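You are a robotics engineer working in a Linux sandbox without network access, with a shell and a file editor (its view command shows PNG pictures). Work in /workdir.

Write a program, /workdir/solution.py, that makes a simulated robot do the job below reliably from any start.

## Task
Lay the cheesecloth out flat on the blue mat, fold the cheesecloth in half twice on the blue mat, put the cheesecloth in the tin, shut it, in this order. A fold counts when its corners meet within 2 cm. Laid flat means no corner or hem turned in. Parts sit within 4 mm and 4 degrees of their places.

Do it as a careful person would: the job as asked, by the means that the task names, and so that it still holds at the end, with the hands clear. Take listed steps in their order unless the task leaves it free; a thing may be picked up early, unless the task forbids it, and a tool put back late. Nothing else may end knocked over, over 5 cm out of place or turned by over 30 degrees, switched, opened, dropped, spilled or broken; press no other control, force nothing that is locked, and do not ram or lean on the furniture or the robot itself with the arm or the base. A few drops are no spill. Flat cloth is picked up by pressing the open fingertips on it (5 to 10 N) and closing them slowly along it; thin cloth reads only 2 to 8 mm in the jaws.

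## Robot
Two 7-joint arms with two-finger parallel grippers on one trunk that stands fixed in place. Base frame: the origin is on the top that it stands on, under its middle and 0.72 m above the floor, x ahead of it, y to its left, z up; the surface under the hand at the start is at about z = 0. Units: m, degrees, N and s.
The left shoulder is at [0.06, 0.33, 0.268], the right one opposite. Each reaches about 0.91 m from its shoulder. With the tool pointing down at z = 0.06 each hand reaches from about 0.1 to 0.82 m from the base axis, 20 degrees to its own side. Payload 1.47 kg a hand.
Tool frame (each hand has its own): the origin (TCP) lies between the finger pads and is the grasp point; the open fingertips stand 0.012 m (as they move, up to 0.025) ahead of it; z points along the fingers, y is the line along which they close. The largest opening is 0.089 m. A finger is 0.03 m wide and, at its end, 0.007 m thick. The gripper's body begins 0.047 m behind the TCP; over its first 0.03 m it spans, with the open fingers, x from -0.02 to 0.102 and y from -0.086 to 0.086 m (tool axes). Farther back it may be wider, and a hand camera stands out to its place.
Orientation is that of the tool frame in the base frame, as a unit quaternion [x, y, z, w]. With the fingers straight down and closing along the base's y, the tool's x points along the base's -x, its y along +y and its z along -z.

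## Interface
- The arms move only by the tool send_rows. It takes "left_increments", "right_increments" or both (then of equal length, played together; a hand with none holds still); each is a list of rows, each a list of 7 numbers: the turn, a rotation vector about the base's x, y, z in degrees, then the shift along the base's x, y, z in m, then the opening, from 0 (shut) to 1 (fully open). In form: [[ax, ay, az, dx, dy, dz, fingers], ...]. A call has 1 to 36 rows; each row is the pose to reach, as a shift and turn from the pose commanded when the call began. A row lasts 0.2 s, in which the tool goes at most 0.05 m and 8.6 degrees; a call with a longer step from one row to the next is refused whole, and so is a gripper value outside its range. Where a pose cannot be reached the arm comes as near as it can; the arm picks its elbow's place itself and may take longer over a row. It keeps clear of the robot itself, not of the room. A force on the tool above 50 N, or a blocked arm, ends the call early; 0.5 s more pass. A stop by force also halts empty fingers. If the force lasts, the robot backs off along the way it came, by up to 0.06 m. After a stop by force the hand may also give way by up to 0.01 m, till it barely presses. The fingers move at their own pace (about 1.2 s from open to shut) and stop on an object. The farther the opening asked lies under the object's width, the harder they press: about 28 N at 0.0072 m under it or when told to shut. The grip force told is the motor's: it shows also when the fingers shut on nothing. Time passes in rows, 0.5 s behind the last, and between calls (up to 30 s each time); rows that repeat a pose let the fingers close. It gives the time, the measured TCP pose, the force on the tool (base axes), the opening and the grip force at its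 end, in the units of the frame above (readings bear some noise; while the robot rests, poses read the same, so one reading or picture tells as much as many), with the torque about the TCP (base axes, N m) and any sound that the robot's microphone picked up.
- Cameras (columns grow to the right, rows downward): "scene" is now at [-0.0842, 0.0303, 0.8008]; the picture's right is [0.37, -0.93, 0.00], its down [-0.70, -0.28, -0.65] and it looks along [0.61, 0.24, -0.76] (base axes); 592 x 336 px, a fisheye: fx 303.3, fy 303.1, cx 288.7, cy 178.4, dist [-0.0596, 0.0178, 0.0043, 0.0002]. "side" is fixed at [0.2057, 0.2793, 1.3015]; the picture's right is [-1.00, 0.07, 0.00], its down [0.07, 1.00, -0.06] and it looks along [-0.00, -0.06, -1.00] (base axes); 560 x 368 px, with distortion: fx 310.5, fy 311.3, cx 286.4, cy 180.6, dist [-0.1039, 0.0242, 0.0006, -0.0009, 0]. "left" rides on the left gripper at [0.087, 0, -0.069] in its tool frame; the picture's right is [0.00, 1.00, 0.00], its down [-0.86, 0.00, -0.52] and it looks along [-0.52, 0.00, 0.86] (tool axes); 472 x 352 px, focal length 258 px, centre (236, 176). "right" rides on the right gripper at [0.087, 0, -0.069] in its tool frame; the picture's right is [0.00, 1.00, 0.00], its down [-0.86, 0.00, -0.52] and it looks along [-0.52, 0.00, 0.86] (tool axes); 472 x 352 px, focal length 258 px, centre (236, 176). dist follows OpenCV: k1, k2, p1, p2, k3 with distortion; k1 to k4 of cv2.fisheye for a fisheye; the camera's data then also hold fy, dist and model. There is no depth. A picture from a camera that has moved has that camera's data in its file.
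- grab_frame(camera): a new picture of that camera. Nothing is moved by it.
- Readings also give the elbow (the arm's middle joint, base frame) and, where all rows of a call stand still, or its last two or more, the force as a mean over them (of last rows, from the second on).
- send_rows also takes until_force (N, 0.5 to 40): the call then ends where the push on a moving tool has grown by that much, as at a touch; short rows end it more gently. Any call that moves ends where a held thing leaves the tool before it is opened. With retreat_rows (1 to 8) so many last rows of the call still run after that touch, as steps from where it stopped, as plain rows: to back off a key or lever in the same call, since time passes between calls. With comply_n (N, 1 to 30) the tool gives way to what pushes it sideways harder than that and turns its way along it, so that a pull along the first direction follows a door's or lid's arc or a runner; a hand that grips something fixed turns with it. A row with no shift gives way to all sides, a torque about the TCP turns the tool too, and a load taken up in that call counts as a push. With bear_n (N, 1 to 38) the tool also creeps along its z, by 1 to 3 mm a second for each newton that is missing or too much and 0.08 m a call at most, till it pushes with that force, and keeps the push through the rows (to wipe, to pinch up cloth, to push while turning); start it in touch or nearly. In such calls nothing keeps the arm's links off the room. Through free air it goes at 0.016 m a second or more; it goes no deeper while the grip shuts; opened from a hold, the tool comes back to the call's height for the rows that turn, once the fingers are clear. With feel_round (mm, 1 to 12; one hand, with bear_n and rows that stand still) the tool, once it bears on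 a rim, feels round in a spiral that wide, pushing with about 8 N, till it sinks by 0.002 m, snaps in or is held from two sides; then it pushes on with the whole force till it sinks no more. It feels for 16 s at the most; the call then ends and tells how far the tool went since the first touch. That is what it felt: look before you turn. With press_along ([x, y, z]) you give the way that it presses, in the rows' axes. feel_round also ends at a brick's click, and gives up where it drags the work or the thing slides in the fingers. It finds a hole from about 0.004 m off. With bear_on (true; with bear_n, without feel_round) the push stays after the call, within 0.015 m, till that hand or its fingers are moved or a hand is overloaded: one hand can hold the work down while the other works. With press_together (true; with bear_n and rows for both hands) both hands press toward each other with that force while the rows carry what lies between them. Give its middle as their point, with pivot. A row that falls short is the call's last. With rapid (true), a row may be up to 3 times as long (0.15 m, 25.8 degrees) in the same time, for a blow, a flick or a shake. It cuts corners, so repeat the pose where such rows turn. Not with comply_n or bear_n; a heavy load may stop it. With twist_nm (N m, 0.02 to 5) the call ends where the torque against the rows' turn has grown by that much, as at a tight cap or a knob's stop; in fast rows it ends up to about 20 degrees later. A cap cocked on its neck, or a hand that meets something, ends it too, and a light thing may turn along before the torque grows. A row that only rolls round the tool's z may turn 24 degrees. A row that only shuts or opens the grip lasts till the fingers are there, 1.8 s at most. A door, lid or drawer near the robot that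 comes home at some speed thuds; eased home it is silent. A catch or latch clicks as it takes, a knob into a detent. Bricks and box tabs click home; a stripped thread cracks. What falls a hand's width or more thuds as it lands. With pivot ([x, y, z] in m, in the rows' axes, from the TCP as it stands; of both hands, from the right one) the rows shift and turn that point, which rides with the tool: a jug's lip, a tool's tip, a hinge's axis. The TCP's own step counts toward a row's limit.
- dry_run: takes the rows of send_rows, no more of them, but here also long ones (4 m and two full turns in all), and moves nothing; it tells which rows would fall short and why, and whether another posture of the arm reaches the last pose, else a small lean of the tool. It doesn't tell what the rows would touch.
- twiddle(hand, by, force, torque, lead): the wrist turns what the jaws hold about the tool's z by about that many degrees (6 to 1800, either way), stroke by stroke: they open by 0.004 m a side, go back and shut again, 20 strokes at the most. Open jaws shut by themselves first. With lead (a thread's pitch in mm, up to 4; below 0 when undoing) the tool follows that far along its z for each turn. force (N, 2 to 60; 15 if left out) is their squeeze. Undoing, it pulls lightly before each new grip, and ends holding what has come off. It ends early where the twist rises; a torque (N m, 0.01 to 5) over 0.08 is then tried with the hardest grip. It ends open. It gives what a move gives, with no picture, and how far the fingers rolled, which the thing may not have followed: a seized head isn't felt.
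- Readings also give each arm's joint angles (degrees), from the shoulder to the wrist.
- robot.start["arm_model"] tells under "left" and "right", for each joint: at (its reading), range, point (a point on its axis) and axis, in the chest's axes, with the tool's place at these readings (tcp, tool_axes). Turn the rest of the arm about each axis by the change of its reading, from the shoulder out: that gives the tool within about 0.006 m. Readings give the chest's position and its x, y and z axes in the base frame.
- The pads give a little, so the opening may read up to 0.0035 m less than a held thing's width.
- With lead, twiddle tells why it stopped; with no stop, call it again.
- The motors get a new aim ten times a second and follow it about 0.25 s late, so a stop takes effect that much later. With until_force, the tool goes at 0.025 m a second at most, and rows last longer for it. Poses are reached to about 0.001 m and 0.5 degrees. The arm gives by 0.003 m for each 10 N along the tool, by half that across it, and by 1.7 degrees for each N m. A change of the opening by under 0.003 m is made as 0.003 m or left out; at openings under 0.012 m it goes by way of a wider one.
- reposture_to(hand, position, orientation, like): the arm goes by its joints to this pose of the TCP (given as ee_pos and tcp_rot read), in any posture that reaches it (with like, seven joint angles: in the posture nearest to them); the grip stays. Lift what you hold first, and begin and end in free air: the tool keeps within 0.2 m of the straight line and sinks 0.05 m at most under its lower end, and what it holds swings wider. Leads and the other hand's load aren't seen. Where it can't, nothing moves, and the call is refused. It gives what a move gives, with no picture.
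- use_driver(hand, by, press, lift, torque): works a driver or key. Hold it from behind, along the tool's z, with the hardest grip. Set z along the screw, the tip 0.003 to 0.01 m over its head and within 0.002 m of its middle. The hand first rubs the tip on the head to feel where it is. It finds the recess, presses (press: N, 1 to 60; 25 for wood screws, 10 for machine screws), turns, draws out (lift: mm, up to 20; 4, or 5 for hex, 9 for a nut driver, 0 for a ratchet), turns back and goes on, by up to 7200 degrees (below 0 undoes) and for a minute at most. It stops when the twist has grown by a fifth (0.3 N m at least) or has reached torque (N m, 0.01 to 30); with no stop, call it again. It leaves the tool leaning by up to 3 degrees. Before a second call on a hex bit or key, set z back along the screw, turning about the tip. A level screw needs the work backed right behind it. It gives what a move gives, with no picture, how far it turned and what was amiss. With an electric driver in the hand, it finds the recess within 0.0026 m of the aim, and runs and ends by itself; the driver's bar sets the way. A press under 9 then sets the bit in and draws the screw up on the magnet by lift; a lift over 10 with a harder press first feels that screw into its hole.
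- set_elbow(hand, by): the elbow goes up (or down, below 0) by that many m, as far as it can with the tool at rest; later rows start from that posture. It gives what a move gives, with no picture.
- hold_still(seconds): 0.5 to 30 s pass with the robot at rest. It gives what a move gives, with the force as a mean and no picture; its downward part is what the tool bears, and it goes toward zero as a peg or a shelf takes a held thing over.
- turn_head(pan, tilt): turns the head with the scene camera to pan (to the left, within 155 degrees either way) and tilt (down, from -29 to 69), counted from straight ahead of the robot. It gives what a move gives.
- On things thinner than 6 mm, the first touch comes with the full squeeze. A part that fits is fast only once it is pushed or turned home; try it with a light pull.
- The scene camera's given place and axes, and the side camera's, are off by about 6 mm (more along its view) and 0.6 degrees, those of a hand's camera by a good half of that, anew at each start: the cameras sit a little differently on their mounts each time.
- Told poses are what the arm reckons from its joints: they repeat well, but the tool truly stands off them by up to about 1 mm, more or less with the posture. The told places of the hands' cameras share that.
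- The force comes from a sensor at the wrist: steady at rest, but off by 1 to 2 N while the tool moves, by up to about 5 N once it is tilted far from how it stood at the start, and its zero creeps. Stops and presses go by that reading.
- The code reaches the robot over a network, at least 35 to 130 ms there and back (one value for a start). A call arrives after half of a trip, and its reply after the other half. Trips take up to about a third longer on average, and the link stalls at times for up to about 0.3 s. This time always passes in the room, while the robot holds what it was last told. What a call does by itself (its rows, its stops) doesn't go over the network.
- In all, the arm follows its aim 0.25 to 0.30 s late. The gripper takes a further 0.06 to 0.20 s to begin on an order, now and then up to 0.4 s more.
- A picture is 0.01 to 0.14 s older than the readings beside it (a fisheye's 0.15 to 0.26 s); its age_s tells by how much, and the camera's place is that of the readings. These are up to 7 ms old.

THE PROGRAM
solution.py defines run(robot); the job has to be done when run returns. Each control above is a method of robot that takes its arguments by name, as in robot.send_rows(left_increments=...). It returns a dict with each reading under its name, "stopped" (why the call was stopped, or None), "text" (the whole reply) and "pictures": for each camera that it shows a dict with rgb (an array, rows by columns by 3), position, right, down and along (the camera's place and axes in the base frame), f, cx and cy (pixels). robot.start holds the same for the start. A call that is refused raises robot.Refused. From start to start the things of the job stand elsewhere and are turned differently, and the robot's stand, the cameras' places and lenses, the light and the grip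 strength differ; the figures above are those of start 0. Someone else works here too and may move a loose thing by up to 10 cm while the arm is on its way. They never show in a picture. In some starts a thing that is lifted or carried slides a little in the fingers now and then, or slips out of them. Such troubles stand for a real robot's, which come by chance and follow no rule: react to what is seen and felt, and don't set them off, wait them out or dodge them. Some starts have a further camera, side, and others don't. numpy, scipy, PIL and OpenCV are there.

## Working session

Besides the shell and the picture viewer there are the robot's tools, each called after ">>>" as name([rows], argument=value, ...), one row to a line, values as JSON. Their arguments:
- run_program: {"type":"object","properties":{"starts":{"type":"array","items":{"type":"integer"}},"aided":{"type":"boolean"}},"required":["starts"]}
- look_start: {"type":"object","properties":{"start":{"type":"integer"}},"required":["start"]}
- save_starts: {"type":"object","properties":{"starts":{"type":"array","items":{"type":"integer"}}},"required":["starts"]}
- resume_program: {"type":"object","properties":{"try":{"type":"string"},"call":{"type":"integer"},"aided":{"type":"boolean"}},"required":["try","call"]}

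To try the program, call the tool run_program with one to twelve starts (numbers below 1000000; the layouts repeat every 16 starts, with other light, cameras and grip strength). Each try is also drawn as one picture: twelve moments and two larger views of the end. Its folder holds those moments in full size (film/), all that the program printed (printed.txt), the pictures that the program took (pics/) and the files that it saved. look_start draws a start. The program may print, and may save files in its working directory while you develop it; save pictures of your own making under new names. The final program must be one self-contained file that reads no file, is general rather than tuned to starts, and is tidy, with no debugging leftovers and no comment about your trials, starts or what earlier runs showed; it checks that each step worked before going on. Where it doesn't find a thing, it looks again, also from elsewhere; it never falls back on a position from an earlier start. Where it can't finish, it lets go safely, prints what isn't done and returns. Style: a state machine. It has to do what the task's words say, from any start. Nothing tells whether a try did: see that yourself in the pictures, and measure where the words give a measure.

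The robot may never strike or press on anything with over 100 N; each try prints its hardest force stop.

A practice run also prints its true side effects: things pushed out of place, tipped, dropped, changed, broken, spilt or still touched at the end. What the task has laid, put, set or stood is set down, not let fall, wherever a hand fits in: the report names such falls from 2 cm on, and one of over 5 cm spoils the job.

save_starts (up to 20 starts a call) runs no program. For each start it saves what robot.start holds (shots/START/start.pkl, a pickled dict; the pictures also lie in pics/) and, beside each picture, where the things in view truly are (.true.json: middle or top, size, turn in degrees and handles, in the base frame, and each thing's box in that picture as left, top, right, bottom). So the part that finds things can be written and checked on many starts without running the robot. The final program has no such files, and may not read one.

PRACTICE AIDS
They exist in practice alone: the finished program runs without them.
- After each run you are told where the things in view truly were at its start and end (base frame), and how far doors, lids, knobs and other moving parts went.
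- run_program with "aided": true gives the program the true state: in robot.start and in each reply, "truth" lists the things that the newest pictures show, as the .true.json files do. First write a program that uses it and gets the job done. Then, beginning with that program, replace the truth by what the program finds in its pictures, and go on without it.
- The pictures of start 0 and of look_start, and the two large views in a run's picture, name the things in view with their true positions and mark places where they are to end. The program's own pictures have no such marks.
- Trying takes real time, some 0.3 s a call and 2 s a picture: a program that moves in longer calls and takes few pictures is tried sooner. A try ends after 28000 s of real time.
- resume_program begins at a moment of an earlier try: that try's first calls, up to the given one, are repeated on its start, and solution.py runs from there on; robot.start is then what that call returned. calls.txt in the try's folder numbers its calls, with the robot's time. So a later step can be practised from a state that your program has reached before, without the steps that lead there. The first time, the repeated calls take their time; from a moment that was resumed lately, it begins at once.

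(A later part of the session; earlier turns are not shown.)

```bash
cd /workdir; cat src/c_see.py
```

```text
# ---------------------------------------------------------------- seeing

CLOTH_BLUE, METAL_BLUE = 0.2, 0.36          # how much bluer than the wood they are


def project(camera, points):
    """Where points of the base frame fall in the picture of a hand's camera."""
    offset = np.asarray(points, float) - camera['position']
    depth = np.maximum(offset @ camera['along'], 1e-6)
    return np.stack([camera['cx'] - 0.5 + camera['f'] * (offset @ camera['right']) / depth,
                     camera['cy'] - 0.5 + camera['f'] * (offset @ camera['down']) / depth], -1)


def on_level(camera, pixels, level):
    """Where the rays through pixels meet a level."""
    rays = np.c_[(pixels + 0.5 - [camera['cx'], camera['cy']]) / camera['f'], np.ones(len(pixels))] \
        @ np.array([camera['right'], camera['down'], camera['along']])
    eye = np.asarray(camera['position'])
    return eye[:2] + rays[:, :2] * ((level - eye[2]) / rays[:, 2])[:, None]


def remounted(camera, error):
    """The camera's data, corrected by a shift and a turn in its own axes."""
    axes = np.array([camera['right'], camera['down'], camera['along']]).T
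    right, down, along = (axes @ Rotation.from_rotvec(error[3:]).as_matrix()).T
    return {**camera, 'position': camera['position'] + axes @ error[:3], 'right': right, 'down': down, 'along': along}


def blueness(rgb):
    """A measure of hue that shade does not change: least on wood, more on cloth and metal, most on the mat."""
    logs = np.log(cv2.GaussianBlur(rgb.astype(np.float32), (0, 0), 0.7) + 4)
    return logs[..., 2] - 0.5 * (logs[..., 0] + logs[..., 1])


def disc(radius):
    return cv2.getStructuringElement(cv2.MORPH_ELLIPSE, (2 * radius + 1, 2 * radius + 1))


def opened(mask, radius):
    return cv2.morphologyEx(mask.astype(np.uint8), cv2.MORPH_OPEN, disc(radius)) > 0


def grown(mask, radius):
    return cv2.dilate(mask.astype(np.uint8), disc(radius)) > 0


def largest(mask):
    labels, count = ndimage.label(mask)
    return labels == 1 + np.bincount(labels.ravel())[1:].argmax() if count else mask


def unhidden(camera):
    """The pixels that show neither the hand's own fingers nor the feet of the arms and the head."""
    value = camera['rgb'].max(2)
    free = np.zeros(value.shape, np.uint8)
    free[2:-2, 2:-2] = 1
    dark = value < 0.42 * np.percentile(value, 75)
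    dark[:205] = False
    labels, _ = ndimage.label(opened(dark, 2))
    free[grown(np.isin(labels, np.setdiff1d(labels[-12:], [0])), 4)] = 0
    ring = np.array([unit(a) for a in range(0, 360, 20)])
    posts = [(SHOULDER[h], radius, top) for h in HANDS for radius, top in ((0.066, 0.012), (0.05, 0.2))]
    for middle, radius, top in posts + [(np.array([-0.01, 0.0]), 0.075, 0.12)]:
        points = np.array([[*(middle + radius * d), z] for d in ring for z in (0, top)])
        points = points[(points - camera['position']) @ camera['along'] > 0.02]
        if len(points) > 2:
            cv2.fillConvexPoly(free, cv2.convexHull(project(camera, points).round().astype(np.int32)), 0)
    return free


class TopView:
    """A picture redrawn as from straight above on one level, in cells of 1 mm: rows run along x, columns along y.
    Its blueness is counted from that of the wood."""
    CELL = 0.001

    def __init__(self, camera, wood, level, low, high, edge_x=np.inf):
        self.origin = np.array(low, float)
        self.x, self.y = np.meshgrid(*(np.arange(a, b, self.CELL) for a, b in zip(low, high)), indexing='ij')
        self.pixels = project(camera, np.stack([self.x, self.y, np.full_like(self.x, level)], -1)).astype(np.float32)
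        eye = camera['position']
        on_table = eye[0] + (self.x - eye[0]) * eye[2] / (eye[2] - level) < edge_x
        self.seen = (self.warp(unhidden(camera).astype(np.float32)) > 0.99) & on_table
        blue = blueness(camera['rgb']) - wood
        glaring_cloth = (camera['rgb'][..., 0] > 244) & (blue < min(METAL_BLUE, -wood) - 0.03)
        self.blue = self.warp(np.where(glaring_cloth, np.minimum(blue, CLOTH_BLUE), blue))

    def warp(self, image):
        return cv2.remap(image, self.pixels[..., 0], self.pixels[..., 1], cv2.INTER_LINEAR)

    def place(self, cells):
        return self.origin + np.asarray(cells, float)[..., ::-1] * self.CELL

    def cell(self, places):
        return ((np.asarray(places) - self.origin) / self.CELL)[..., ::-1]

    def sample(self, image, places):
        cells = self.cell(places)
        return ndimage.map_coordinates(image.astype(np.float32), [cells[..., 1], cells[..., 0]], order=1)

    def outline(self, mask):
        """The edge of a mask as points 1 mm apart, anticlockwise."""
        contours = cv2.findContours(mask.astype(np.uint8), cv2.RETR_EXTERNAL, cv2.CHAIN_APPROX_NONE)[0]
        points = ndimage.gaussian_filter1d(self.place(max(contours, key=len)[:, 0]), 1.2, axis=0, mode='wrap')
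        if cross(points, np.roll(points, -1, 0)).sum() < 0:
            points = points[::-1]
        points = np.vstack([points, points[:1]])
        along = np.r_[0, np.cumsum(np.linalg.norm(np.diff(points, axis=0), axis=1))]
        steps = np.arange(0, along[-1], self.CELL)
        return np.stack([np.interp(steps, along, points[:, k]) for k in (0, 1)], 1)


@dataclass
class Box:
    """A rectangle seen from above; its length runs along its yaw."""
    middle: np.ndarray
    yaw: float
    length: float
    width: float
    top: float = 0.0

    def corner_toward(self, way):
        axes = unit(self.yaw) * self.length / 2, unit(self.yaw + 90) * self.width / 2
        return self.middle + sum(axis * np.sign(axis @ way) for axis in axes)


def blobs(view, mask):
    """The smallest box round each part of a mask."""
    for contour in cv2.findContours(mask.astype(np.uint8), cv2.RETR_EXTERNAL, cv2.CHAIN_APPROX_SIMPLE)[0]:
        a, b, c, _ = view.place(cv2.boxPoints(cv2.minAreaRect(contour)))
        short, long = sorted((b - a, c - b), key=length)
        yield Box((a + c) / 2, heading(long), length(long), length(short))


def fit_line(points):
    middle = points.mean(0)
    way = np.linalg.svd(points - middle, full_matrices=False)[2][0]
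    return middle, way if way @ (points[-1] - points[0]) > 0 else -way


def meet(a, b):
    return a[0] + a[1] * cross(b[0] - a[0], b[1]) / cross(a[1], b[1])


@dataclass
class Corner:
    """A corner of the cloth's outline. Its hems run from the tip; the second lies anticlockwise of the first."""
    tip: np.ndarray
    hems: tuple
    runs: tuple = (0.0, 0.0)        # how far each hem stays straight
    score: float = 0.0              # near 1 for a true corner that lies flat, less for the end of a fold

    @property
    def angle(self):
        return math.degrees(math.atan2(cross(*self.hems), self.hems[0] @ self.hems[1]))

    @property
    def out(self):
        return -direction(self.hems[0] + self.hems[1])


def straight_run(points):
    """How many of the points lie on a line from the first on."""
    count = 10
    while count < len(points):
        middle, way = fit_line(points[:count + 2])
        if np.abs(cross(points[:count + 2] - middle, way)).max() > 0.0012 + 0.00002 * count:
            break
        count += 2 + count // 20
    return count


class Cloth:
    """The cloth in one view: its outline and the corners of that."""

    def __init__(self, view, mask):
        self.view, self.mask, self.edge = view, mask, view.outline(mask)
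        self.area = mask.sum() * view.CELL ** 2
        self.middle = np.array([view.x[mask].mean(), view.y[mask].mean()])
        self.in_sight = view.sample(ndimage.distance_transform_edt(view.seen) * view.CELL, self.edge) > 0.005
        self.corners = sorted(self.find_corners(), key=lambda corner: -corner.score)

    @classmethod
    def find(cls, view, bluest=0.45):
        """The largest patch of the cloth's hue; bluest is where it ends against a bluer ground."""
        core = largest(opened((view.blue > 0.13) & (view.blue < 0.255) & view.seen, 4))
        if core.sum() < 2500:
            return None
        labels, _ = ndimage.label(opened((view.blue > 0.10) & (view.blue < bluest) & view.seen, 2) & grown(core, 12))
        return cls(view, ndimage.binary_fill_holes(labels == np.bincount(labels[core]).argmax()))

    def box(self):
        return max(blobs(self.view, self.mask), key=lambda box: box.length)

    def rim(self, place, out):
        """Where the outline ends, going out along the line through a place."""
        ahead = self.edge[np.abs(cross(self.edge - place, out)) < 0.015]
        if not len(ahead):
            raise Setback('the cloth is not where it was')
        return place + out * ((ahead - place) @ out).max()

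    def tip_toward(self, way):
        return self.edge[np.argmax(self.edge @ way)]

    def find_corners(self):
        edge, count = self.edge, len(self.edge)
        before, after = edge - np.roll(edge, 9, 0), np.roll(edge, -9, 0) - edge
        bend = np.degrees(np.arctan2(cross(before, after), (before * after).sum(1)))
        for i in np.flatnonzero((bend > 38) & (bend == ndimage.maximum_filter1d(bend, 19, mode='wrap')) & self.in_sight):
            sides = [edge[(i + sign * np.arange(4, min(420, count // 2))) % count] for sign in (1, -1)]
            runs = [straight_run(side) for side in sides]
            lines = [fit_line(side[:min(run, 36)]) for side, run in zip(sides, runs)]
            corner = Corner(edge[i], (lines[0][1], lines[1][1]), tuple((run + 4) * 0.001 for run in runs))
            if 25 < corner.angle < 140:
                corner.tip = meet(*lines)
                blunt = np.linalg.norm(edge - corner.tip, axis=1).min()
                corner.score = min(1, min(corner.runs) / 0.035) \
                    * math.exp(-((corner.angle - 90) / 18) ** 2 - (max(0, blunt - 0.0025) / 0.002) ** 2)
                yield corner

    def corner_toward(self, way, reach=0.025):
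        """The best corner at the cloth's far end in a direction; where there is none, one made up at that end."""
        end = self.tip_toward(way)
        there = [c for c in self.corners if (end - c.tip) @ way < reach and c.score > 0.08]
        return there[0] if there else Corner(end, (unit(heading(way) + 135), unit(heading(way) - 135)))


def mat_rim(camera):
    """The pixels, to a fraction, at which the mat borders on the table, and the blueness of that wood."""
    blue, free = blueness(camera['rgb']), unhidden(camera) > 0
    core = largest(opened((blue > 0.28) & free, 2))
    around = grown(core, 10) & ~grown(core, 6) & free
    if core.sum() < 4000 or not around.any():
        return np.zeros((0, 2)), 0.0
    wood = float(np.median(blue[around & (blue < np.percentile(blue[around], 15) + 0.09)]))
    mat = ndimage.binary_fill_holes((blue > (wood + np.median(blue[core])) / 2) & grown(core, 3))
    bare = (np.abs(blue - wood) < 0.1) & free
    rim = mat & grown(~mat, 1) & ~grown(opened(~(bare | grown(mat, 4)), 1) | ~free, 6)
    contrast = cv2.GaussianBlur(camera['rgb'][..., 2].astype(np.float32) - camera['rgb'][..., 0], (0, 0), 1.0)
    sides = [cv2.blur(contrast * m, (17, 17))[rim] / cv2.blur(m.astype(np.float32), (17, 17))[rim].clip(1e-3)
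             for m in (~grown(~mat, 3), bare & ~grown(mat, 3))]
    slope = np.stack(np.gradient(contrast)[::-1], -1)[rim]
    steps = ((sides[0] + sides[1]) / 2 - contrast[rim]) / (slope ** 2).sum(1).clip(1.0)
    return np.argwhere(rim)[:, ::-1] + slope * steps[:, None], wood


def fit_mat(sightings, low, high):
    """From the mat's rim as one camera saw it from several sides: the mat's extent and the error of that camera's mount."""
    def misses(x):
        found = [x[4:] / MOUNT_PLAY]
        for camera, pixels in sightings:
            true = remounted(camera, x[4:])
            gaps = []
            for side in range(4):
                facing = (true['position'][side % 2] - x[side]) * (1 if side > 1 else -1) > 0
                gaps.append(on_level(true, pixels[::3], 0.0 if facing else MAT_TOP)[:, side % 2] - x[side])
            found.append(np.take_along_axis(np.array(gaps), np.abs(gaps).argmin(0)[None], 0)[0] / 0.002)
        return np.concatenate(found)

    x = optimize.least_squares(misses, np.r_[low, high, np.zeros(6)], loss='cauchy', f_scale=2, x_scale=0.003).x
    return x[:2], x[2:4], x[4:]


def fit_metal(view, guess):
    """Fits a square to the outline of a metal thing against the wood; None unless most of its sides show."""
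    square = guess
    for reach in (0.02, 0.007):
        offsets, points, sides = np.arange(reach, -reach, -0.0005), [], []
        for side in range(4):
            out, along = unit(square.yaw + 90 * side), unit(square.yaw + 90 * side + 90)
            for share in np.linspace(-0.42, 0.42, 25):
                line = square.middle + along * square.length * share + out * (square.length / 2 + offsets[:, None])
                blue, seen = view.sample(view.blue, line), view.sample(view.seen, line) > 0.99
                steps = np.flatnonzero((blue[:-1] < 0.15) & (blue[1:] >= 0.15))
                steps = [i for i in steps if i >= 6 and seen[i - 6:i + 6].all() and blue[i - 6] < 0.08]
                if steps:
                    points.append(line[min(steps, key=lambda i: abs(offsets[i]))])
                    sides.append(side)
        if (np.bincount(sides, minlength=4) >= 6).sum() < 3:
            return None
        points, sides = np.array(points), np.array(sides)

        def misses(x):
            angles = np.radians(x[2] + 90 * sides)
            return ((points - x[:2]) * np.c_[np.cos(angles), np.sin(angles)]).sum(1) - x[3] / 2

        fit = optimize.least_squares(misses, [*square.middle, square.yaw, square.length], loss='cauchy', f_scale=0.001,
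                                     x_scale=[1, 1, 500, 1])
        square = Box(fit.x[:2], fit.x[2], fit.x[3], fit.x[3])
    return square if (np.abs(fit.fun) < 0.002).sum() > 40 else None


class Scene:
    """Finds the things of the job with the hands' cameras."""

    def __init__(self, body):
        self.body = body
        self.mount = {hand: np.zeros(6) for hand in HANDS}
        self.wood = {}
        self.mat_low = self.mat_high = self.edge_x = None

    def camera(self, hand):
        return remounted(self.body.picture(hand), self.mount[hand])

    def look(self, hand, point, height, yaws=None):
        self.body.go(hand, self.body.view_pose(hand, np.asarray(point, float), height, yaws))
        return self.camera(hand)

    def find_mat(self):
        for point in ((0.32, 0.15), (0.35, 0.28), (0.35, -0.05), (0.22, 0.12)):
            camera = self.look('right', point, 0.45, [-180, -135])
            rim, wood = mat_rim(camera)
            if len(rim) > 100:
                low, high = np.percentile(on_level(camera, rim, MAT_TOP), [1, 99], axis=0)
                if (high - low).min() > CLOTH_SIDE:
                    self.mat_low, self.mat_high = low, high
                    return camera, rim, wood
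        raise Setback('the mat is not in sight')

    def calibrate(self, hand, first=None):
        """Looks at the mat from several sides, which tells how the camera truly sits on its hand."""
        self.mount[hand] = np.zeros(6)
        if first is None:
            camera = self.look(hand, (self.mat_low + self.mat_high) / 2 + [0.06, 0], 0.42, [-180])
            first = camera, *mat_rim(camera)
        sightings, self.wood[hand] = [first[:2]], first[2]
        corner = np.array([self.mat_high[0], self.mat_low[1]])
        for offset, yaw in (((-0.04, 0.03), -100), ((-0.02, 0.11), -180), ((-0.04, 0.03), -260)):
            camera = self.look(hand, corner + offset, 0.21, [yaw])
            sightings.append((camera, mat_rim(camera)[0]))
        if min(len(rim) for _, rim in sightings) < 60:
            raise Setback('the rim of the mat is not in sight')
        low, high, error = fit_mat(sightings, self.mat_low, self.mat_high)
        if np.abs(error / MOUNT_PLAY).max() > 5:
            raise Setback('the pictures of the mat do not agree')
        self.mount[hand] = error
        return low, high

    def find_table_edge(self, camera):
        view = TopView(camera, self.wood['right'], 0.0, [self.mat_high[0] + 0.008, self.mat_low[1]], self.mat_high + [0.1, 0])
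        wooden = ((np.abs(view.blue) < 0.1) & view.seen).sum(1) > 0.5 * view.seen.sum(1)
        self.edge_x = view.x[np.argmin(np.r_[wooden[:-1], False]), 0]

    def view(self, hand, camera, level, low, high):
        return TopView(camera, self.wood[hand], level, low, high, self.edge_x - 0.002)

    def cloth(self, hand, camera, level=MAT_TOP + 0.001):
        """The cloth, if it shows on the mat or to the right of it."""
        return Cloth.find(self.view(hand, camera, level, (0.0, -0.5), (self.edge_x, self.mat_high[1] + 0.03)))

    def cloth_in_tin(self, camera, tin):
        return Cloth.find(self.view('left', camera, 0.014, tin.middle - 0.25, tin.middle + 0.25), 0.26)

    def shelf_view(self, camera, level):
        """The table to the left of the mat."""
        return self.view('left', camera, level, (-0.25, self.mat_high[1] - 0.2), (self.edge_x, self.mat_high[1] + 0.55))

    def search(self, name, points, spot):
        """Looks over the points in turn till spot finds a thing, then measures it from straight above."""
        for point in points:
            for _ in range(3):
                try:
                    camera = self.look('left', point, 0.38, [-90, -135, -180, -45, -225])
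                except Setback:
                    break
                rough, exact = spot(camera)
                if rough is None:
                    break
                if exact is not None and length(exact.middle - point) < 0.04:
                    return exact
                point = (exact or rough).middle
        raise Setback(f'the {name} is not in sight')

    def spot_tin(self, camera):
        view = self.shelf_view(camera, TIN_RIM)
        metal = ndimage.binary_fill_holes((view.blue > 0.15) & view.seen)
        bars = [bar.middle for bar in self.bars(view)]
        boxes = [box for box in blobs(view, opened(metal & ~grown(view.blue > 0.55, 3), 6))
                 if 0.1 < box.width and box.length < 0.26 and all(length(bar - box.middle) > 0.1 for bar in bars)]
        if not boxes:
            return None, None
        rough = max(boxes, key=lambda box: box.width)
        return rough, self.measure_tin(view, rough)

    @staticmethod
    def measure_tin(view, rough):
        tin = fit_metal(view, Box(rough.middle, wrap(rough.yaw, 90), TIN_SIDE, TIN_SIDE))
        return tin if tin and abs(tin.length - TIN_SIDE) < 0.007 else None

    @staticmethod
    def bars(view):
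        """Blue patches as small as the lid's handle."""
        return [box for box in blobs(view, opened((view.blue > 0.6) & view.seen, 2))
                if 0.06 < box.length < 0.11 and 0.008 < box.width < 0.04]

    def spot_lid(self, camera):
        """The lid, with its yaw along its handle; its height follows from how large it looks."""
        bars = self.bars(self.shelf_view(camera, LID_TOP + 0.012))
        if not bars:
            return None, None
        for level in (LID_TOP, LID_SHUT):
            bar = (self.bars(self.shelf_view(camera, level + 0.012)) or bars)[0]
            lid = fit_metal(self.shelf_view(camera, level), Box(bar.middle, bar.yaw, LID_SIDE, LID_SIDE))
            if lid:
                eye, scale = camera['position'], (LID_SIDE + 0.001) / lid.length
                top = eye[2] + (level - eye[2]) * scale
                if abs(top - level) < 0.02:
                    return bar, Box(eye[:2] + (lid.middle - eye[:2]) * scale, lid.yaw, LID_SIDE, LID_SIDE, top)
        return bars[0], None

    def beside_mat(self, *offsets):
        return [np.array([self.mat_high[0], self.mat_high[1]]) + offset for offset in offsets]

    def find_tin(self, last=None):
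        points = self.beside_mat((-0.12, 0.15), (-0.15, 0.3), (-0.3, 0.22))
        return self.search('tin', ([last.middle] if last else []) + points, self.spot_tin)

    def find_lid(self, last=None):
        points = self.beside_mat((-0.42, 0.22), (-0.3, 0.32), (-0.12, 0.15), (-0.1, 0.32), (-0.15, -0.05))
        return self.search('lid', ([last.middle] if last else []) + points, self.spot_lid)
```

```bash
cd /workdir; sed -n 1,330p src/d_job.py
```

```text
# ---------------------------------------------------------------- handling cloth

PINCH = 0.45            # the opening from which flat cloth is pinched up
PINCH_AT = 0.032        # the middle of a pinch at a corner, along the hem that the jaws close along ...
PINCH_IN = 0.012        # ... and in from that hem
DIAGONAL_SPAN = 0.338   # the least distance of hands that hold opposite corners taut
HEM_SPAN = 0.207        # that of hands at the two ends of a hem
STRIP_TAKE, PACKET_TAKE = 0.03, 0.04      # how much of the folded cloth's edge the jaws take in
SIDES = {'left': 1, 'right': -1}


@dataclass
class Spot:
    """Where to pinch: the place, the way in which the jaws close, the yaw that suits best,
    and the heading in which the cloth leaves the hand."""
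    place: np.ndarray
    way: np.ndarray
    suits: float
    leaves: float

    @classmethod
    def at_corner(cls, corner, hem, along=PINCH_AT):
        """A pinch that closes along the corner's first (0) or second (1) hem."""
        way = corner.hems[hem]
        return cls(corner.tip + way * along + corner.hems[1 - hem] * PINCH_IN, way,
                   heading(way) + (90 if hem else -90), heading(-corner.out))


class Fingers:
    """Takes hold of cloth, carries it and lets it go."""

    def __init__(self, body, scene):
        self.body, self.scene = body, scene
        self.twist = {}         # for a hand that holds cloth: its yaw less the heading in which the cloth leaves it

    def holds(self, hand):
        return self.body.grip[hand] == 0 and self.body.gap(hand) > 0.0012

    def check_hold(self, hands):
        for hand in hands:
            if not self.holds(hand):
                raise Setback(f'the {hand} hand holds no cloth')

    @staticmethod
    def jaw_yaw(hand, place, way, suits):
        yaws = [wrist_yaw(hand, place, heading(way) + turn) for turn in (90, -90)]
        return min((y for y in yaws if abs(y - azimuth(hand, place) + 180) < 165), key=lambda y: abs(wrap(y - suits)))

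    @staticmethod
    def on_edge(pose):
        """Where the tool leans across its jaws, it is the lower edges of the fingertips that are to stand on their place."""
        across = pose.lean @ unit(pose.yaw)
        return pose.moved(0.014 * np.sign(round(across)) * np.r_[unit(pose.yaw), math.sin(math.radians(across))])

    def pinch_pose(self, hand, spot):
        yaw = self.jaw_yaw(hand, spot.place, spot.way, spot.suits)
        return self.on_edge(self.body.eased(hand, [*spot.place, MAT_TOP + 0.004], yaw, unit(yaw), spare=0.4))

    def rub(self, shifts, start, end, force):
        """Bears on the cloth with the fingertips and changes their opening slowly, each hand shifting as given."""
        shares = np.linspace(0, 1, max(4, round(abs(end - start) * 18)) + 1)
        shares = [0, 0, *(s for s in shares if not 0 < start + (end - start) * s < 0.14), 1]
        self.body.call('send_rows', bear_n=force, **{
            hand + '_increments': [[0, 0, 0, *(shift * s).tolist(), 0, float(start + (end - start) * s)] for s in shares]
            for hand, shift in shifts.items()})
        self.body.grip.update(dict.fromkeys(shifts, end))

    def pinch(self, spots):
        """Pinches up one layer at each hand's spot; tells whether all hands hold."""
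        body = self.body
        poses = {hand: self.pinch_pose(hand, spot) for hand, spot in spots.items()}
        self.twist.update({hand: poses[hand].yaw - spot.leaves for hand, spot in spots.items()})
        body.hover(poses, PINCH)
        body.move(poses, speed=0.12)
        self.rub(dict.fromkeys(poses, np.zeros(2)), PINCH, 0.0, 7)
        body.move({hand: pose.moved(0.025 * UP) for hand, pose in poses.items()})
        return all(map(self.holds, poses))

    def scoop(self, spots, take, leans):
        """Takes all layers by their edge: one fingertip pins them, the other slides along the mat and pushes the edge up to it.
        The spots lie on that edge; the left hand's camera checks them once more. Gives the hands' poses."""
        body, scene, width = self.body, self.scene, take + 0.006

        def astride(hand, edge):
            spot = spots[hand]
            yaw = self.jaw_yaw(hand, edge, spot.way, spot.suits)
            return self.on_edge(Pose.tips_at([*(edge + spot.way * (take - width / 2)), MAT_TOP + 0.007], yaw, leans[hand]))

        body.hover({hand: astride(hand, spot.place) for hand, spot in spots.items()}, width / JAW)
        cloth, first = scene.cloth('left', scene.camera('left')), spots['left']
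        shift = cloth and cloth.rim(first.place, -first.way) - first.place
        if cloth is None or length(shift) > 0.012:
            raise Setback('the cloth is not where it was')
        poses = {hand: astride(hand, spot.place + shift) for hand, spot in spots.items()}
        body.move({hand: [pose.moved(0.03 * UP), pose] for hand, pose in poses.items()}, speed=0.1)
        self.rub({hand: spot.way * width / 2 for hand, spot in spots.items()}, width / JAW, 0.0, 14)
        return {hand: body.pose(hand) for hand in spots}

    def left_lying(self, spot):
        """Whether a layer still lies where the left hand has lifted an edge."""
        cloth = self.scene.cloth('left', self.scene.camera('left'))
        probes = spot.place + spot.way * np.arange(0.005, 0.02, 0.002)[:, None]
        return cloth is not None and cloth.view.sample(cloth.mask, probes).mean() > 0.3

    def unscoop(self, hands, outward, opening=0.4):
        """Lets a scooped edge go: the inner finger stays, and the outer one makes room for the edge to spring back."""
        shares, rows = np.array([0.25, 0.5, 0.75, 1, 1, 1]), {}
        for hand in hands:
            here = self.body.pose(hand)
            shift = np.r_[outward, abs(math.sin(math.radians(here.lean @ outward)))] * opening * JAW / 2
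            rows[hand] = [here.moved(shift * share) for share in shares]
        self.body.play(rows, dict.fromkeys(hands, shares * opening))

    def yaw_for(self, hand, leaves, *places):
        """The yaw at which the cloth leaves a hand with that heading, as far as the wrist allows at all the places."""
        bearings = [azimuth(hand, place) for place in places]
        low, high = max(bearings) - 335, min(bearings) - 25
        return float(np.clip((low + high) / 2 + wrap(leaves + self.twist[hand] - (low + high) / 2), low, high))

    def abreast(self, x, y, z, span, yaws, way=None):
        """Poses for both hands, side by side."""
        return {h: self.body.eased(h, [x, y + sign * span / 2, z], yaws[h], way) for h, sign in SIDES.items()}

    def carry(self, *stages, **options):
        self.body.move({hand: [stage[hand] for stage in stages] for hand in stages[0]}, may_lean=True, **options)
        self.check_hold(stages[0])

    def stretch(self, most):
        """Draws the hands apart till the cloth between them is taut; gives their distance."""
        body = self.body
        here = {hand: body.pose(hand) for hand in HANDS}
        way = direction(here['left'].tips - here['right'].tips)
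        body.move({h: here[h].moved(sign * way * most / 2) for h, sign in SIDES.items()}, speed=0.025, until_force=2.5)
        self.check_hold(HANDS)
        return length(body.pose('left').tips - body.pose('right').tips)

    def let_go(self, hands, opening=0.55, toward=(0, 0)):
        """Opens the jaws clear of the table. With toward, only the finger on that side moves."""
        body, rows = self.body, {}
        shares = np.array([0.25, 0.5, 0.75, 1, 1])
        for hand in hands:
            here = body.pose(hand)
            shift = np.r_[toward, abs(here.rot.apply([0, 1, 0])[2]) * (1 + length(toward))] * opening * JAW / 2
            rows[hand] = [here.moved(shift * share) for share in shares]
        body.play(rows, dict.fromkeys(hands, shares * opening))
        body.withdraw(hands)


# ---------------------------------------------------------------- the job

HEAP, LAID, FOLDED_ONCE, FOLDED_TWICE, STOWED, SHUT = range(6)
STEPS = ('lay the cloth out flat', 'fold it once', 'fold it again', 'put it in the tin', 'shut the tin')


class Job:
    """The state machine: each state does one step and returns the next state."""
    MOST_SETBACKS = 14

    def __init__(self, robot):
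        self.body = Body(robot)
        self.scene = Scene(self.body)
        self.fingers = Fingers(self.body, self.scene)
        self.stage = HEAP                   # how far the job has come, unless the next look shows otherwise
        self.surveyed = False
        self.cloth_at = self.cloth = self.tin = self.lid = self.lid_place = None
        self.lid_hold = None                # while the lid is held: the fingertips' height over it and the tool's lean
        self.holder = None                  # the hand from which the cloth hangs while it is drawn out
        self.handovers = self.misses = 0

    def run(self):
        state, setbacks = self.survey, 0
        while state:
            try:
                state = state()
            except Setback as setback:
                print(f'{state.__name__}: {setback}')
                setbacks += 1
                state = self.recover if setbacks < self.MOST_SETBACKS else self.give_up

    # ---- looking

    def survey(self):
        """Finds the mat and the table's edge, and calibrates both cameras on the mat."""
        body, scene = self.body, self.scene
        body.park('left')
        first = scene.find_mat()
        body.elbow_limit = scene.mat_high[0] - 0.58
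        scene.calibrate('right', first)
        scene.find_table_edge(remounted(first[0], scene.mount['right']))
        body.park('right')
        scene.mat_low, scene.mat_high = scene.calibrate('left')
        self.cloth_at = np.array([scene.edge_x - 0.2, scene.mat_low[1] - 0.17])
        self.surveyed = True
        return self.assess

    def see_cloth(self, hand, point, height, yaws=None):
        cloth = self.scene.cloth(hand, self.scene.look(hand, point, height, yaws))
        if cloth is None:
            raise Setback('the cloth is not in sight')
        return cloth

    def find_cloth(self):
        """The whole cloth as seen from above, looking first where it was left."""
        scene = self.scene
        hand = 'right' if self.stage < FOLDED_ONCE else 'left'
        self.body.park(OTHER[hand])
        height = {HEAP: 0.36, LAID: 0.42, FOLDED_ONCE: 0.34, FOLDED_TWICE: 0.28}[self.stage]
        points = [self.cloth_at, (scene.mat_low + scene.mat_high) / 2, (scene.edge_x - 0.2, -0.15)]
        yaws = [-180, -135, -225] if self.stage == HEAP else [-180]
        for point in points:
            cloth = scene.cloth(hand, scene.look(hand, point, height, yaws))
            height += 0.03
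            if cloth and not cloth.in_sight.all():
                cloth = scene.cloth(hand, scene.look(hand, cloth.middle, height, yaws))
            if cloth:
                return cloth
        return None

    def on_mat(self, cloth):
        return ((cloth.edge > self.scene.mat_low - 0.03) & (cloth.edge < self.scene.mat_high + 0.036)).all()

    def square_tips(self):
        """The cloth's near left, near right, far right and far left corners."""
        yaw = wrap(self.cloth.box().yaw, 90)
        return np.array([self.cloth.tip_toward(unit(yaw + turn)) for turn in (135, -135, -45, 45)])

    def assess(self):
        """Checks the last step by the cloth's shape; a cloth that is not as it should be is laid out anew."""
        cloth = self.cloth = self.find_cloth()
        if cloth is None:
            return self.fetch_back
        self.cloth_at, box = cloth.middle, cloth.box()
        neat = self.on_mat(cloth) and cloth.area > 0.92 * box.length * box.width
        if self.stage == LAID and neat and box.width > CLOTH_SIDE - 0.02 and abs(wrap(box.yaw, 90)) < 20:
            tips = self.square_tips()
            if CLOTH_SIDE - np.linalg.norm(tips - np.roll(tips, 1, 0), axis=1).min() < 0.03:
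                return self.fold_once
        if self.stage == FOLDED_ONCE and neat and abs(box.length - CLOTH_SIDE) < 0.018 and -0.006 < box.width - CLOTH_SIDE / 2 < 0.017:
            return self.fold_twice
        if self.stage == FOLDED_TWICE and neat and box.length < CLOTH_SIDE / 2 + 0.013 and box.width > CLOTH_SIDE / 2 - 0.012:
            return self.stow
        if self.stage != HEAP:
            self.stage = HEAP
            raise Setback('the cloth does not lie as it should')
        return self.take_heap

    # ---- laying out

    @staticmethod
    def corner_spot(hand, corner):
        """The right hand takes a corner at its tip. The left one takes it some way along a hem,
        so that the cloth will fold a little off its diagonal."""
        if hand == 'right':
            return Spot.at_corner(corner, 1)
        return replace(Spot.at_corner(corner, 1, float(np.clip(corner.runs[1] - 0.03, PINCH_AT, 0.06))), suits=-160)

    def take_heap(self):
        """Takes hold of the heap, by a corner if one shows."""
        body, cloth = self.body, self.cloth
        hand = 'left' if cloth.middle[1] > 0.12 else 'right'
        corners = sorted(cloth.corners, key=lambda c: -c.score * min(sum(c.runs), 0.2) * length(c.tip - cloth.middle))
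        spots = [self.corner_spot(hand, corner) for corner in corners if corner.score > 0.05]
        spots += [Spot((cloth.middle + 3 * cloth.tip_toward(unit(way))) / 4, unit(way), -180, way + 180) for way in (0, -90, 90, 180)]
        spots = [s for s in spots if self.within_reach(hand, s.place)]
        if not spots:
            raise Setback('the cloth lies out of reach')
        body.park(OTHER[hand])
        if not self.fingers.pinch({hand: spots[self.misses % len(spots)]}):
            self.misses += 1
            raise Setback('the heap was missed')
        self.holder, self.handovers, self.misses = hand, 0, 0
        return self.draw_out

    def within_reach(self, hand, place):
        return (0.15 < place[0] < self.scene.edge_x - 0.012 and place[1] < self.scene.mat_high[1] - 0.02
                and 0.17 < length(place - SHOULDER[hand]) < 0.74 and length(place - SHOULDER[OTHER[hand]]) > 0.2)

    def draw_out(self):
        """Lets the cloth hang from one hand and draws it out on the table; its farthest corner trails behind."""
        body, fingers, hand = self.body, self.fingers, self.holder
        x, side = float(np.clip(self.scene.edge_x - 0.15, 0.32, 0.38)), SIDES[hand]
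        end = self.scene.mat_low[1] + (0.32 if hand == 'left' else -0.28)
        start = end - 0.48 * side
        here, yaw = body.pose(hand), fingers.yaw_for(hand, -90 * side, (x, start), (x, end))
        top = body.eased(hand, [x, start, 0.36], yaw)
        between = here.tips * 0.6 + top.tips * 0.4
        rising = body.eased(hand, [*between[:2], min(between[2] + 0.08, 0.35)], (here.yaw + yaw) / 2)
        fingers.carry({hand: rising}, {hand: top}, wait=2)
        fingers.carry(*({hand: body.eased(hand, [x, y, z], yaw)} for y, z in ((start + 0.33 * side, 0.05), (end, 0.025))), speed=0.18)
        return self.take_trailing_corner

    def take_second(self, hand, point, yaws, choose):
        """Looks, and pinches the spot that choose picks; tries again where the fingers come up empty."""
        for _ in range(3):
            spot = choose(self.see_cloth(hand, point, 0.3, yaws))
            self.fingers.check_hold([OTHER[hand]])
            if self.fingers.pinch({hand: spot}):
                return
            self.body.withdraw([hand])
        raise Setback('the corner was missed')

    def take_trailing_corner(self):
        """Takes that corner too. Unless the hands then hold the ends of a diagonal, the first one lets go."""
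        body, fingers, first = self.body, self.fingers, self.holder
        second, held = OTHER[first], body.pose(first).tips[:2]

        def trailing(cloth):
            farthest = cloth.edge[np.argmax(np.linalg.norm(cloth.edge - held, axis=1))]
            return self.corner_spot(second, cloth.corner_toward(direction(farthest - held)))

        self.take_second(second, held - [0, 0.3 * SIDES[first]], [-180, -180 + 45 * SIDES[second]], trailing)
        span = float(np.clip(length(body.pose(second).tips[:2] - held), 0.2, 0.3))
        fingers.carry(fingers.abreast(0.35, self.aside(), 0.26, span, self.facing_yaws()))
        if fingers.stretch(0.42 - span) > DIAGONAL_SPAN and abs(wrap(fingers.twist['right'] - 135)) < 30:
            return self.halve
        self.holder, self.handovers = second, self.handovers + 1
        if self.handovers > 4:
            raise Setback('no two opposite corners were found')
        fingers.let_go([first])
        body.park(first)
        return self.draw_out

    def aside(self):
        """The y at which the triangle is laid, its side corner clear of the mat's rim."""
        return min(0.0, self.scene.mat_low[1] - 0.03)

    def facing_yaws(self):
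        return {h: self.fingers.yaw_for(h, -90 * side, *((x, self.aside() + 0.18 * side) for x in (0.18, self.scene.edge_x)))
```

```bash
cd /workdir; sed -n 330,620p src/d_job.py
```

```text
        return {h: self.fingers.yaw_for(h, -90 * side, *((x, self.aside() + 0.18 * side) for x in (0.18, self.scene.edge_x)))
                for h, side in SIDES.items()}

    def halve(self):
        """Lays the cloth down as a triangle, one side corner standing out toward the robot."""
        body, fingers, edge_x = self.body, self.fingers, self.scene.edge_x
        start, end, y, yaws = max(0.175, edge_x - 0.31), edge_x - 0.025, self.aside(), self.facing_yaws()
        span = length(body.pose('left').tips - body.pose('right').tips) - 0.015
        fingers.carry(fingers.abreast(start, y, 0.26, span, yaws), wait=2)
        fingers.carry(fingers.abreast(start + 0.16, y, 0.07, span, yaws), fingers.abreast(end, y, 0.012, span, yaws), speed=0.15)
        fingers.let_go(['left'])
        return self.take_side_corner

    def take_side_corner(self):
        held = self.body.pose('right').tips[:2]
        self.take_second('left', held + [-0.15, 0.17], [-180, -135, -225], lambda cloth: Spot.at_corner(cloth.corner_toward(unit(180)), 0))
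        return self.lay

    def lay(self):
        """With two neighbouring corners held: lets the cloth hang, then draws it over the table's edge onto the mat."""
        body, fingers, scene, ahead = self.body, self.fingers, self.scene, unit(0)
        y, drop = scene.mat_low[1] + 0.175, CLOTH_SIDE - 0.02
        end, beyond = scene.mat_high[0] - 0.022 - drop, scene.edge_x + 0.04
        yaws = {h: fingers.yaw_for(h, -45 * sign, (0.25, y + 0.11 * sign), (beyond, y + 0.11 * sign)) for h, sign in SIDES.items()}
        here = {hand: body.pose(hand) for hand in HANDS}
        span = min(length(here['left'].tips - here['right'].tips), CLOTH_SIDE - 0.11)
        hang = fingers.abreast(scene.edge_x - 0.08, y - 0.05, 0.29, span, yaws, ahead)
        fingers.carry({h: body.eased(h, (2 * here[h].tips + hang[h].tips) / 3 + 0.06 * UP, (2 * here[h].yaw + yaws[h]) / 3)
                       for h in HANDS}, hang)
        span = fingers.stretch(0.10) - 0.006
        if abs(span - HEM_SPAN) > 0.025:
            raise Setback('the hands do not hold the ends of one hem')

        ends = {'left': max(end, SHOULDER['left'][0] + 0.102), 'right': max(end, SHOULDER['left'][0] + 0.09)}

        def at(x, z):
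            return {h: body.eased(h, [x[h] if isinstance(x, dict) else x, y + sign * span / 2, z], yaws[h], ahead) for h, sign in SIDES.items()}

        def short_of(distance, z):
            return at({h: ends[h] + distance for h in HANDS}, z)

        fingers.carry(at(beyond, drop + 0.035), at(beyond, drop - 0.035), wait=2)
        fingers.carry(at(scene.edge_x - 0.07, 0.11), short_of(0.08, 0.045), short_of(0.02, 0.028), speed=0.12)
        fingers.carry(short_of(0.0, MAT_TOP + 0.006), speed=0.05)
        fingers.rub({h: unit(90) * sign * PINCH * JAW / 2 for h, sign in SIDES.items()}, 0.0, PINCH, 3)
        body.withdraw(HANDS)
        self.stage, self.cloth_at = LAID, np.array([ends['left'] + drop / 2, y])
        return self.assess

    # ---- folding

    def fold_once(self):
        """Lifts the cloth by its middle line, so that both halves hang together, and lays them down one on the other."""
        fingers, scene, ahead = self.fingers, self.scene, unit(0)
        tips = self.square_tips()
        middles = {h: tips[far] + direction(tips[near] - tips[far]) * 0.146 for h, near, far in (('left', 0, 3), ('right', 1, 2))}
        across = direction(middles['left'] - middles['right'])
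        along = unit(heading(across) - 90)
        self.body.park('right')
        if not fingers.pinch({h: Spot(self.cloth.rim(middles[h], sign * across) - sign * across * PINCH_IN, along, -90, heading(along))
                              for h, sign in SIDES.items()}):
            raise Setback('a hem was missed')
        self.stage, y = FOLDED_ONCE, scene.mat_low[1] + 0.18
        x, middle_x = min(scene.mat_high[0], 0.47) + 0.06, max(tips[:, 0].mean(), 0.3)
        yaws = {h: fingers.yaw_for(h, 0, (middle_x, y + 0.14 * sign), (x, y + 0.14 * sign)) for h, sign in SIDES.items()}
        fingers.carry(fingers.abreast(middle_x, y, 0.16, CLOTH_SIDE - 0.03, yaws, ahead), speed=0.12)
        span = fingers.stretch(0.05) - 0.008
        fingers.carry(fingers.abreast(x, y, 0.155, span, yaws, ahead), wait=2)
        fingers.carry(*(fingers.abreast(x - back, y, z, span, yaws, ahead) for back, z in ((0.06, 0.105), (0.16, 0.04), (0.2, 0.015))),
                      speed=0.1)
        fingers.let_go(HANDS)
        self.cloth_at = np.array([x - 0.145, y])
        return self.assess

    def fold_twice(self):
        """Lifts the strip by its right end, lays half of it down again toward the left, and brings the held end back
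        onto the other. The left hand takes the far corner; the hands lean apart, which keeps the arms clear of each other."""
        body, fingers, scene, cloth, box = self.body, self.fingers, self.scene, self.cloth, self.cloth.box()
        along = unit(90 + wrap(box.yaw - 90, 180))
        ahead, end = unit(heading(along) - 90), cloth.rim(box.middle, -along)
        far, near = (cloth.rim(end + 0.03 * along, side) - 0.03 * along for side in (ahead, -ahead))
        spots = {'left': Spot(cloth.rim(far - 0.02 * ahead, -along), along, -180, 90),
                 'right': Spot(cloth.rim(near + 0.012 * ahead, -along), along, 0, 90)}
        body.go('left', body.eased('left', [*(far + 0.2 * along), 0.1], -180))
        down = fingers.scoop(spots, STRIP_TAKE, {'left': 4 * along, 'right': 3 * along + 14 * ahead})
        start, beside = down['left'].tips[:2], (down['right'].tips - down['left'].tips)[:2] @ ahead

        def at(place, z, pitch=-12, turn=0.0):
            side, left = unit(turn), unit(turn + 90)
            return {'left': Pose.tips_at([*place, z], turn - 180, pitch * left - 6 * side),
                    'right': Pose.tips_at([*(place + beside * side), z + 0.002], turn, 7 * left + 14 * side)}

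        fingers.carry(at(start + 0.005 * along, 0.025, 0, heading(ahead)), at(start + 0.04 * along, 0.07, -4), speed=0.1)
        if fingers.left_lying(spots['left']):
            print('LEFT LYING')
        self.stage, x, y = FOLDED_TWICE, min(scene.mat_high[0], 0.47) - 0.035, scene.mat_low[1] + 0.02
        fingers.carry(at((x, y + 0.1), 0.2), at((x, y + 0.02), 0.29), at((x, y), 0.30), speed=0.12, wait=3)
        fingers.carry(at((x, y + 0.04), 0.27), at((x, y + 0.14), 0.2), at((x, y + 0.24), 0.125), at((x, y + 0.24), 0.10),
                      at((x, y + 0.16), 0.085, -6), speed=0.1)
        cloth = scene.cloth('left', scene.camera('left'))
        if cloth is None:
            raise Setback('the cloth is not in sight')
        corner = cloth.tip_toward(unit(-45))
        target = cloth.rim(cloth.rim(corner + [0, 0.025], unit(0)) - [0.02, 0], unit(-90)) + [0, STRIP_TAKE]
        fingers.carry(at(target + [0, 0.02], 0.045, -6), at(target, 0.025, -6), at(target, 0.013, -6), speed=0.06)
        fingers.unscoop(HANDS, unit(-90))
        body.move({hand: body.pose(hand).moved(0.06 * UP) for hand in HANDS})
        body.move({'right': body.pose('right').moved([0, -0.2, 0.04])})
        self.cloth_at = target + [-0.055, 0.045]
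        return self.assess

    # ---- the tin

    def stow(self):
        """Takes the packet by its four loose corners, so that none can shift, and lays it down along the tin's diagonal."""
        body, fingers, scene, box = self.body, self.fingers, self.scene, self.cloth.box()
        tin = self.tin = scene.find_tin(self.tin)
        out, drop = unit(wrap(box.yaw, 90) - 45), CLOTH_SIDE / math.sqrt(2) + 0.005 - PACKET_TAKE
        spot = Spot(self.cloth.rim(box.corner_toward(out), out), -out, -135, heading(-out))
        here, diagonal = fingers.scoop({'left': spot}, PACKET_TAKE, {'left': -6 * out})['left'], unit(tin.yaw - 45)

        def raised(back, z):
            return {'left': body.eased('left', [*(here.tips[:2] - out * back), z], here.yaw)}

        def over_tin(offset, z):
            return {'left': body.eased('left', [*(tin.middle + diagonal * offset), z], here.yaw + wrap(heading(diagonal) - heading(out)), spare=0.4)}

        fingers.carry(raised(0.005, 0.025), raised(0.04, 0.07), speed=0.1)
        if fingers.left_lying(spot):
            print('LEFT LYING')
        fingers.carry(raised(0.1, drop + 0.08), speed=0.1)
        fingers.carry(over_tin(-0.1, drop + 0.08), speed=0.12, wait=3)
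        scene.camera('left')
        fingers.carry(over_tin(-0.1, drop + 0.025), over_tin(-0.06, drop - 0.025), over_tin(0.025, 0.075), over_tin(0.06, 0.04),
                      over_tin(0.072, 0.014), speed=0.08, wait=1)
        fingers.unscoop(['left'], diagonal, 0.3)
        body.withdraw(['left'])
        return self.check_stowed

    def check_stowed(self):
        scene = self.scene
        tin = self.tin = scene.find_tin(self.tin)
        cloth = scene.cloth_in_tin(scene.camera('left'), tin)
        inside = cloth and np.abs((cloth.edge - tin.middle) @ np.array([unit(tin.yaw), unit(tin.yaw + 90)]).T).max() < TIN_SIDE / 2
        if not inside:
            self.stage = HEAP
            raise Setback('the packet does not lie folded in the tin')
        self.stage = STOWED
        return self.take_lid

    def fetch_back(self):
        """Brings a cloth that lies badly in or on the tin back to the table."""
        body, fingers, scene = self.body, self.fingers, self.scene
        self.stage = HEAP
        body.park('right')
        tin = self.tin = scene.find_tin(self.tin)
        cloth = scene.cloth_in_tin(scene.camera('left'), tin)
        if cloth is None:
            raise Setback('the cloth is not in sight')
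        place = tin.middle + np.clip(cloth.middle - tin.middle, -0.04, 0.04)
        if not fingers.pinch({'left': Spot(place, unit(tin.yaw + 90), -180, 0)}):
            raise Setback('the cloth was missed')
        self.cloth_at = np.array([scene.edge_x - 0.17, scene.mat_low[1] + 0.05])
        fingers.carry(*({'left': body.eased('left', p, -180)} for p in ([*place, 0.33], [*self.cloth_at, 0.33], [*self.cloth_at, 0.03])))
        fingers.let_go(['left'])
        return self.assess

    def take_lid(self):
        """Feels down to the lid astride its handle and grips that."""
        body, scene = self.body, self.scene
        lid = self.lid = scene.find_lid(self.lid)
        yaw = -155 + wrap(lid.yaw + 155, 180)
        pose = body.eased('left', [*lid.middle, lid.top], yaw, unit(yaw), spare=0.1)
        body.hover({'left': pose}, 0.45, 0.06)
        bars = scene.bars(scene.shelf_view(scene.camera('left'), lid.top + 0.02))
        if not any(abs(cross(bar.middle - lid.middle, unit(lid.yaw))) < 0.006 and length(bar.middle - lid.middle) < 0.02 for bar in bars):
            raise Setback('the lid is not where it was')
        body.move({'left': pose.moved(0.012 * UP)}, speed=0.1)
        if not body.move({'left': pose.moved(-0.016 * UP)}, speed=0.02, until_force=4):
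            raise Setback('the lid was not felt')
        body.move({'left': body.pose('left').moved(0.005 * UP)})
        body.set_grips({'left': 0.0})
        if not 0.006 < body.gap('left') < 0.02:
            body.set_grips({'left': 0.45})
            raise Setback('the handle was missed')
        if length(lid.middle - self.tin.middle) > TIN_SIDE:
            lid.top = LID_TOP
            self.lid_place = Box(lid.middle, yaw, LID_SIDE, LID_SIDE, LID_TOP)
        self.lid_hold = body.pose('left').tips[2] - lid.top, pose.lean @ unit(yaw)
        return self.shut

    def lid_pose(self, middle, yaw, top):
        """The pose that has the held lid level at that place."""
        above, lean = self.lid_hold
        return Pose.tips_at([*middle, top + above], yaw, unit(yaw) * lean)

    def carry_lid(self, middle, yaw, top):
        """Takes the lid over the tin's rim to a place and lowers it till it touches."""
        body, here, high = self.body, self.body.pose('left'), LID_SHUT + 0.04
        between = (here.tips[:2] + middle) / 2 + [0, 0.12 * length(here.tips[:2] - middle)]
        body.move({'left': [self.lid_pose(here.tips[:2], here.yaw, high), self.lid_pose(between, (here.yaw + yaw) / 2, high),
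                            self.lid_pose(middle, yaw, high), self.lid_pose(middle, yaw, top + 0.024)]}, speed=0.12)
        if body.gap('left') < 0.006:
            raise Setback('the lid has slipped out')
        body.move({'left': self.lid_pose(middle, yaw, top - 0.008)}, speed=0.02, until_force=6)

    def let_lid_go(self):
        self.body.set_grips({'left': 0.45})
        self.lid_hold = None
        self.body.withdraw(['left'])

    def shut(self):
        body, tin = self.body, self.tin
        yaw = (-90 if body.pose('left').yaw > -200 else -270) + tin.yaw
        self.carry_lid(tin.middle, yaw, LID_SHUT)
        seated = self.lid_pose(tin.middle, yaw, LID_SHUT + 0.004).pos[2]
        if body.pose('left').pos[2] > seated:
            body.call('send_rows', left_increments=[[0] * 7] * 5, bear_n=12, feel_round=8)
        if body.pose('left').pos[2] > seated:
            raise Setback('the lid does not go down on the tin')
        self.let_lid_go()
        return self.check_shut

    def check_shut(self):
        lid = self.lid = self.scene.find_lid(self.tin)
        if length(lid.middle - self.tin.middle) > 0.005 or abs(wrap(lid.yaw - self.tin.yaw, 90)) > 3 or lid.top > LID_SHUT + 0.006:
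            raise Setback('the lid does not sit on the tin')
        self.stage = SHUT
        print('The cloth lies folded in the shut tin.')
        return None

    # ---- setbacks

    def free_hands(self):
        """Sets down what the hands hold and lifts them clear."""
        body, fingers = self.body, self.fingers
        holding = [hand for hand in HANDS if fingers.holds(hand)]
        for hand in HANDS:
            if hand not in holding and body.pose(hand).tips[2] < 0.12:
                body.withdraw([hand])
        if self.lid_hold:
            if holding:
                self.carry_lid(self.lid_place.middle, self.lid_place.yaw, LID_TOP)
                self.lid = self.lid_place
            self.let_lid_go()
        elif holding:
            for hand in set(HANDS) - set(holding):
                if body.pose(hand).tips[2] > 0.05:
                    body.park(hand)
            here = {hand: body.pose(hand) for hand in holding}
            middle = np.mean([pose.tips for pose in here.values()], axis=0)
            low = middle[2] < 0.04 and middle[0] < self.scene.edge_x and middle[1] < self.scene.mat_high[1]
            place = middle[:2] if low else np.array([self.scene.edge_x - 0.16, np.clip(middle[1], -0.1, self.scene.mat_low[1] + 0.15)])
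            heights = [0.015] if low else [max(middle[2], 0.2), 0.03]
            body.move({h: [body.eased(h, [*(p.tips[:2] - middle[:2] + place), z], p.yaw) for z in heights] for h, p in here.items()},
                      may_lean=True)
            self.cloth_at = place
            fingers.let_go(holding, 0.45)

    def recover(self):
        self.free_hands()
        if not self.surveyed:
            return self.survey
        if self.stage < STOWED:
            return self.assess
        covered = self.lid is not None and length(self.lid.middle - self.tin.middle) < TIN_SIDE
        return self.take_lid if covered else self.check_stowed

    def give_up(self):
        try:
            self.free_hands()
        except Setback as setback:
            print(f'give_up: {setback}')
            self.body.set_grips(dict.fromkeys(HANDS, 0.5))
        print('Not done: ' + ', '.join(STEPS[self.stage:]))
        return None


def run(robot):
    Job(robot).run()
```

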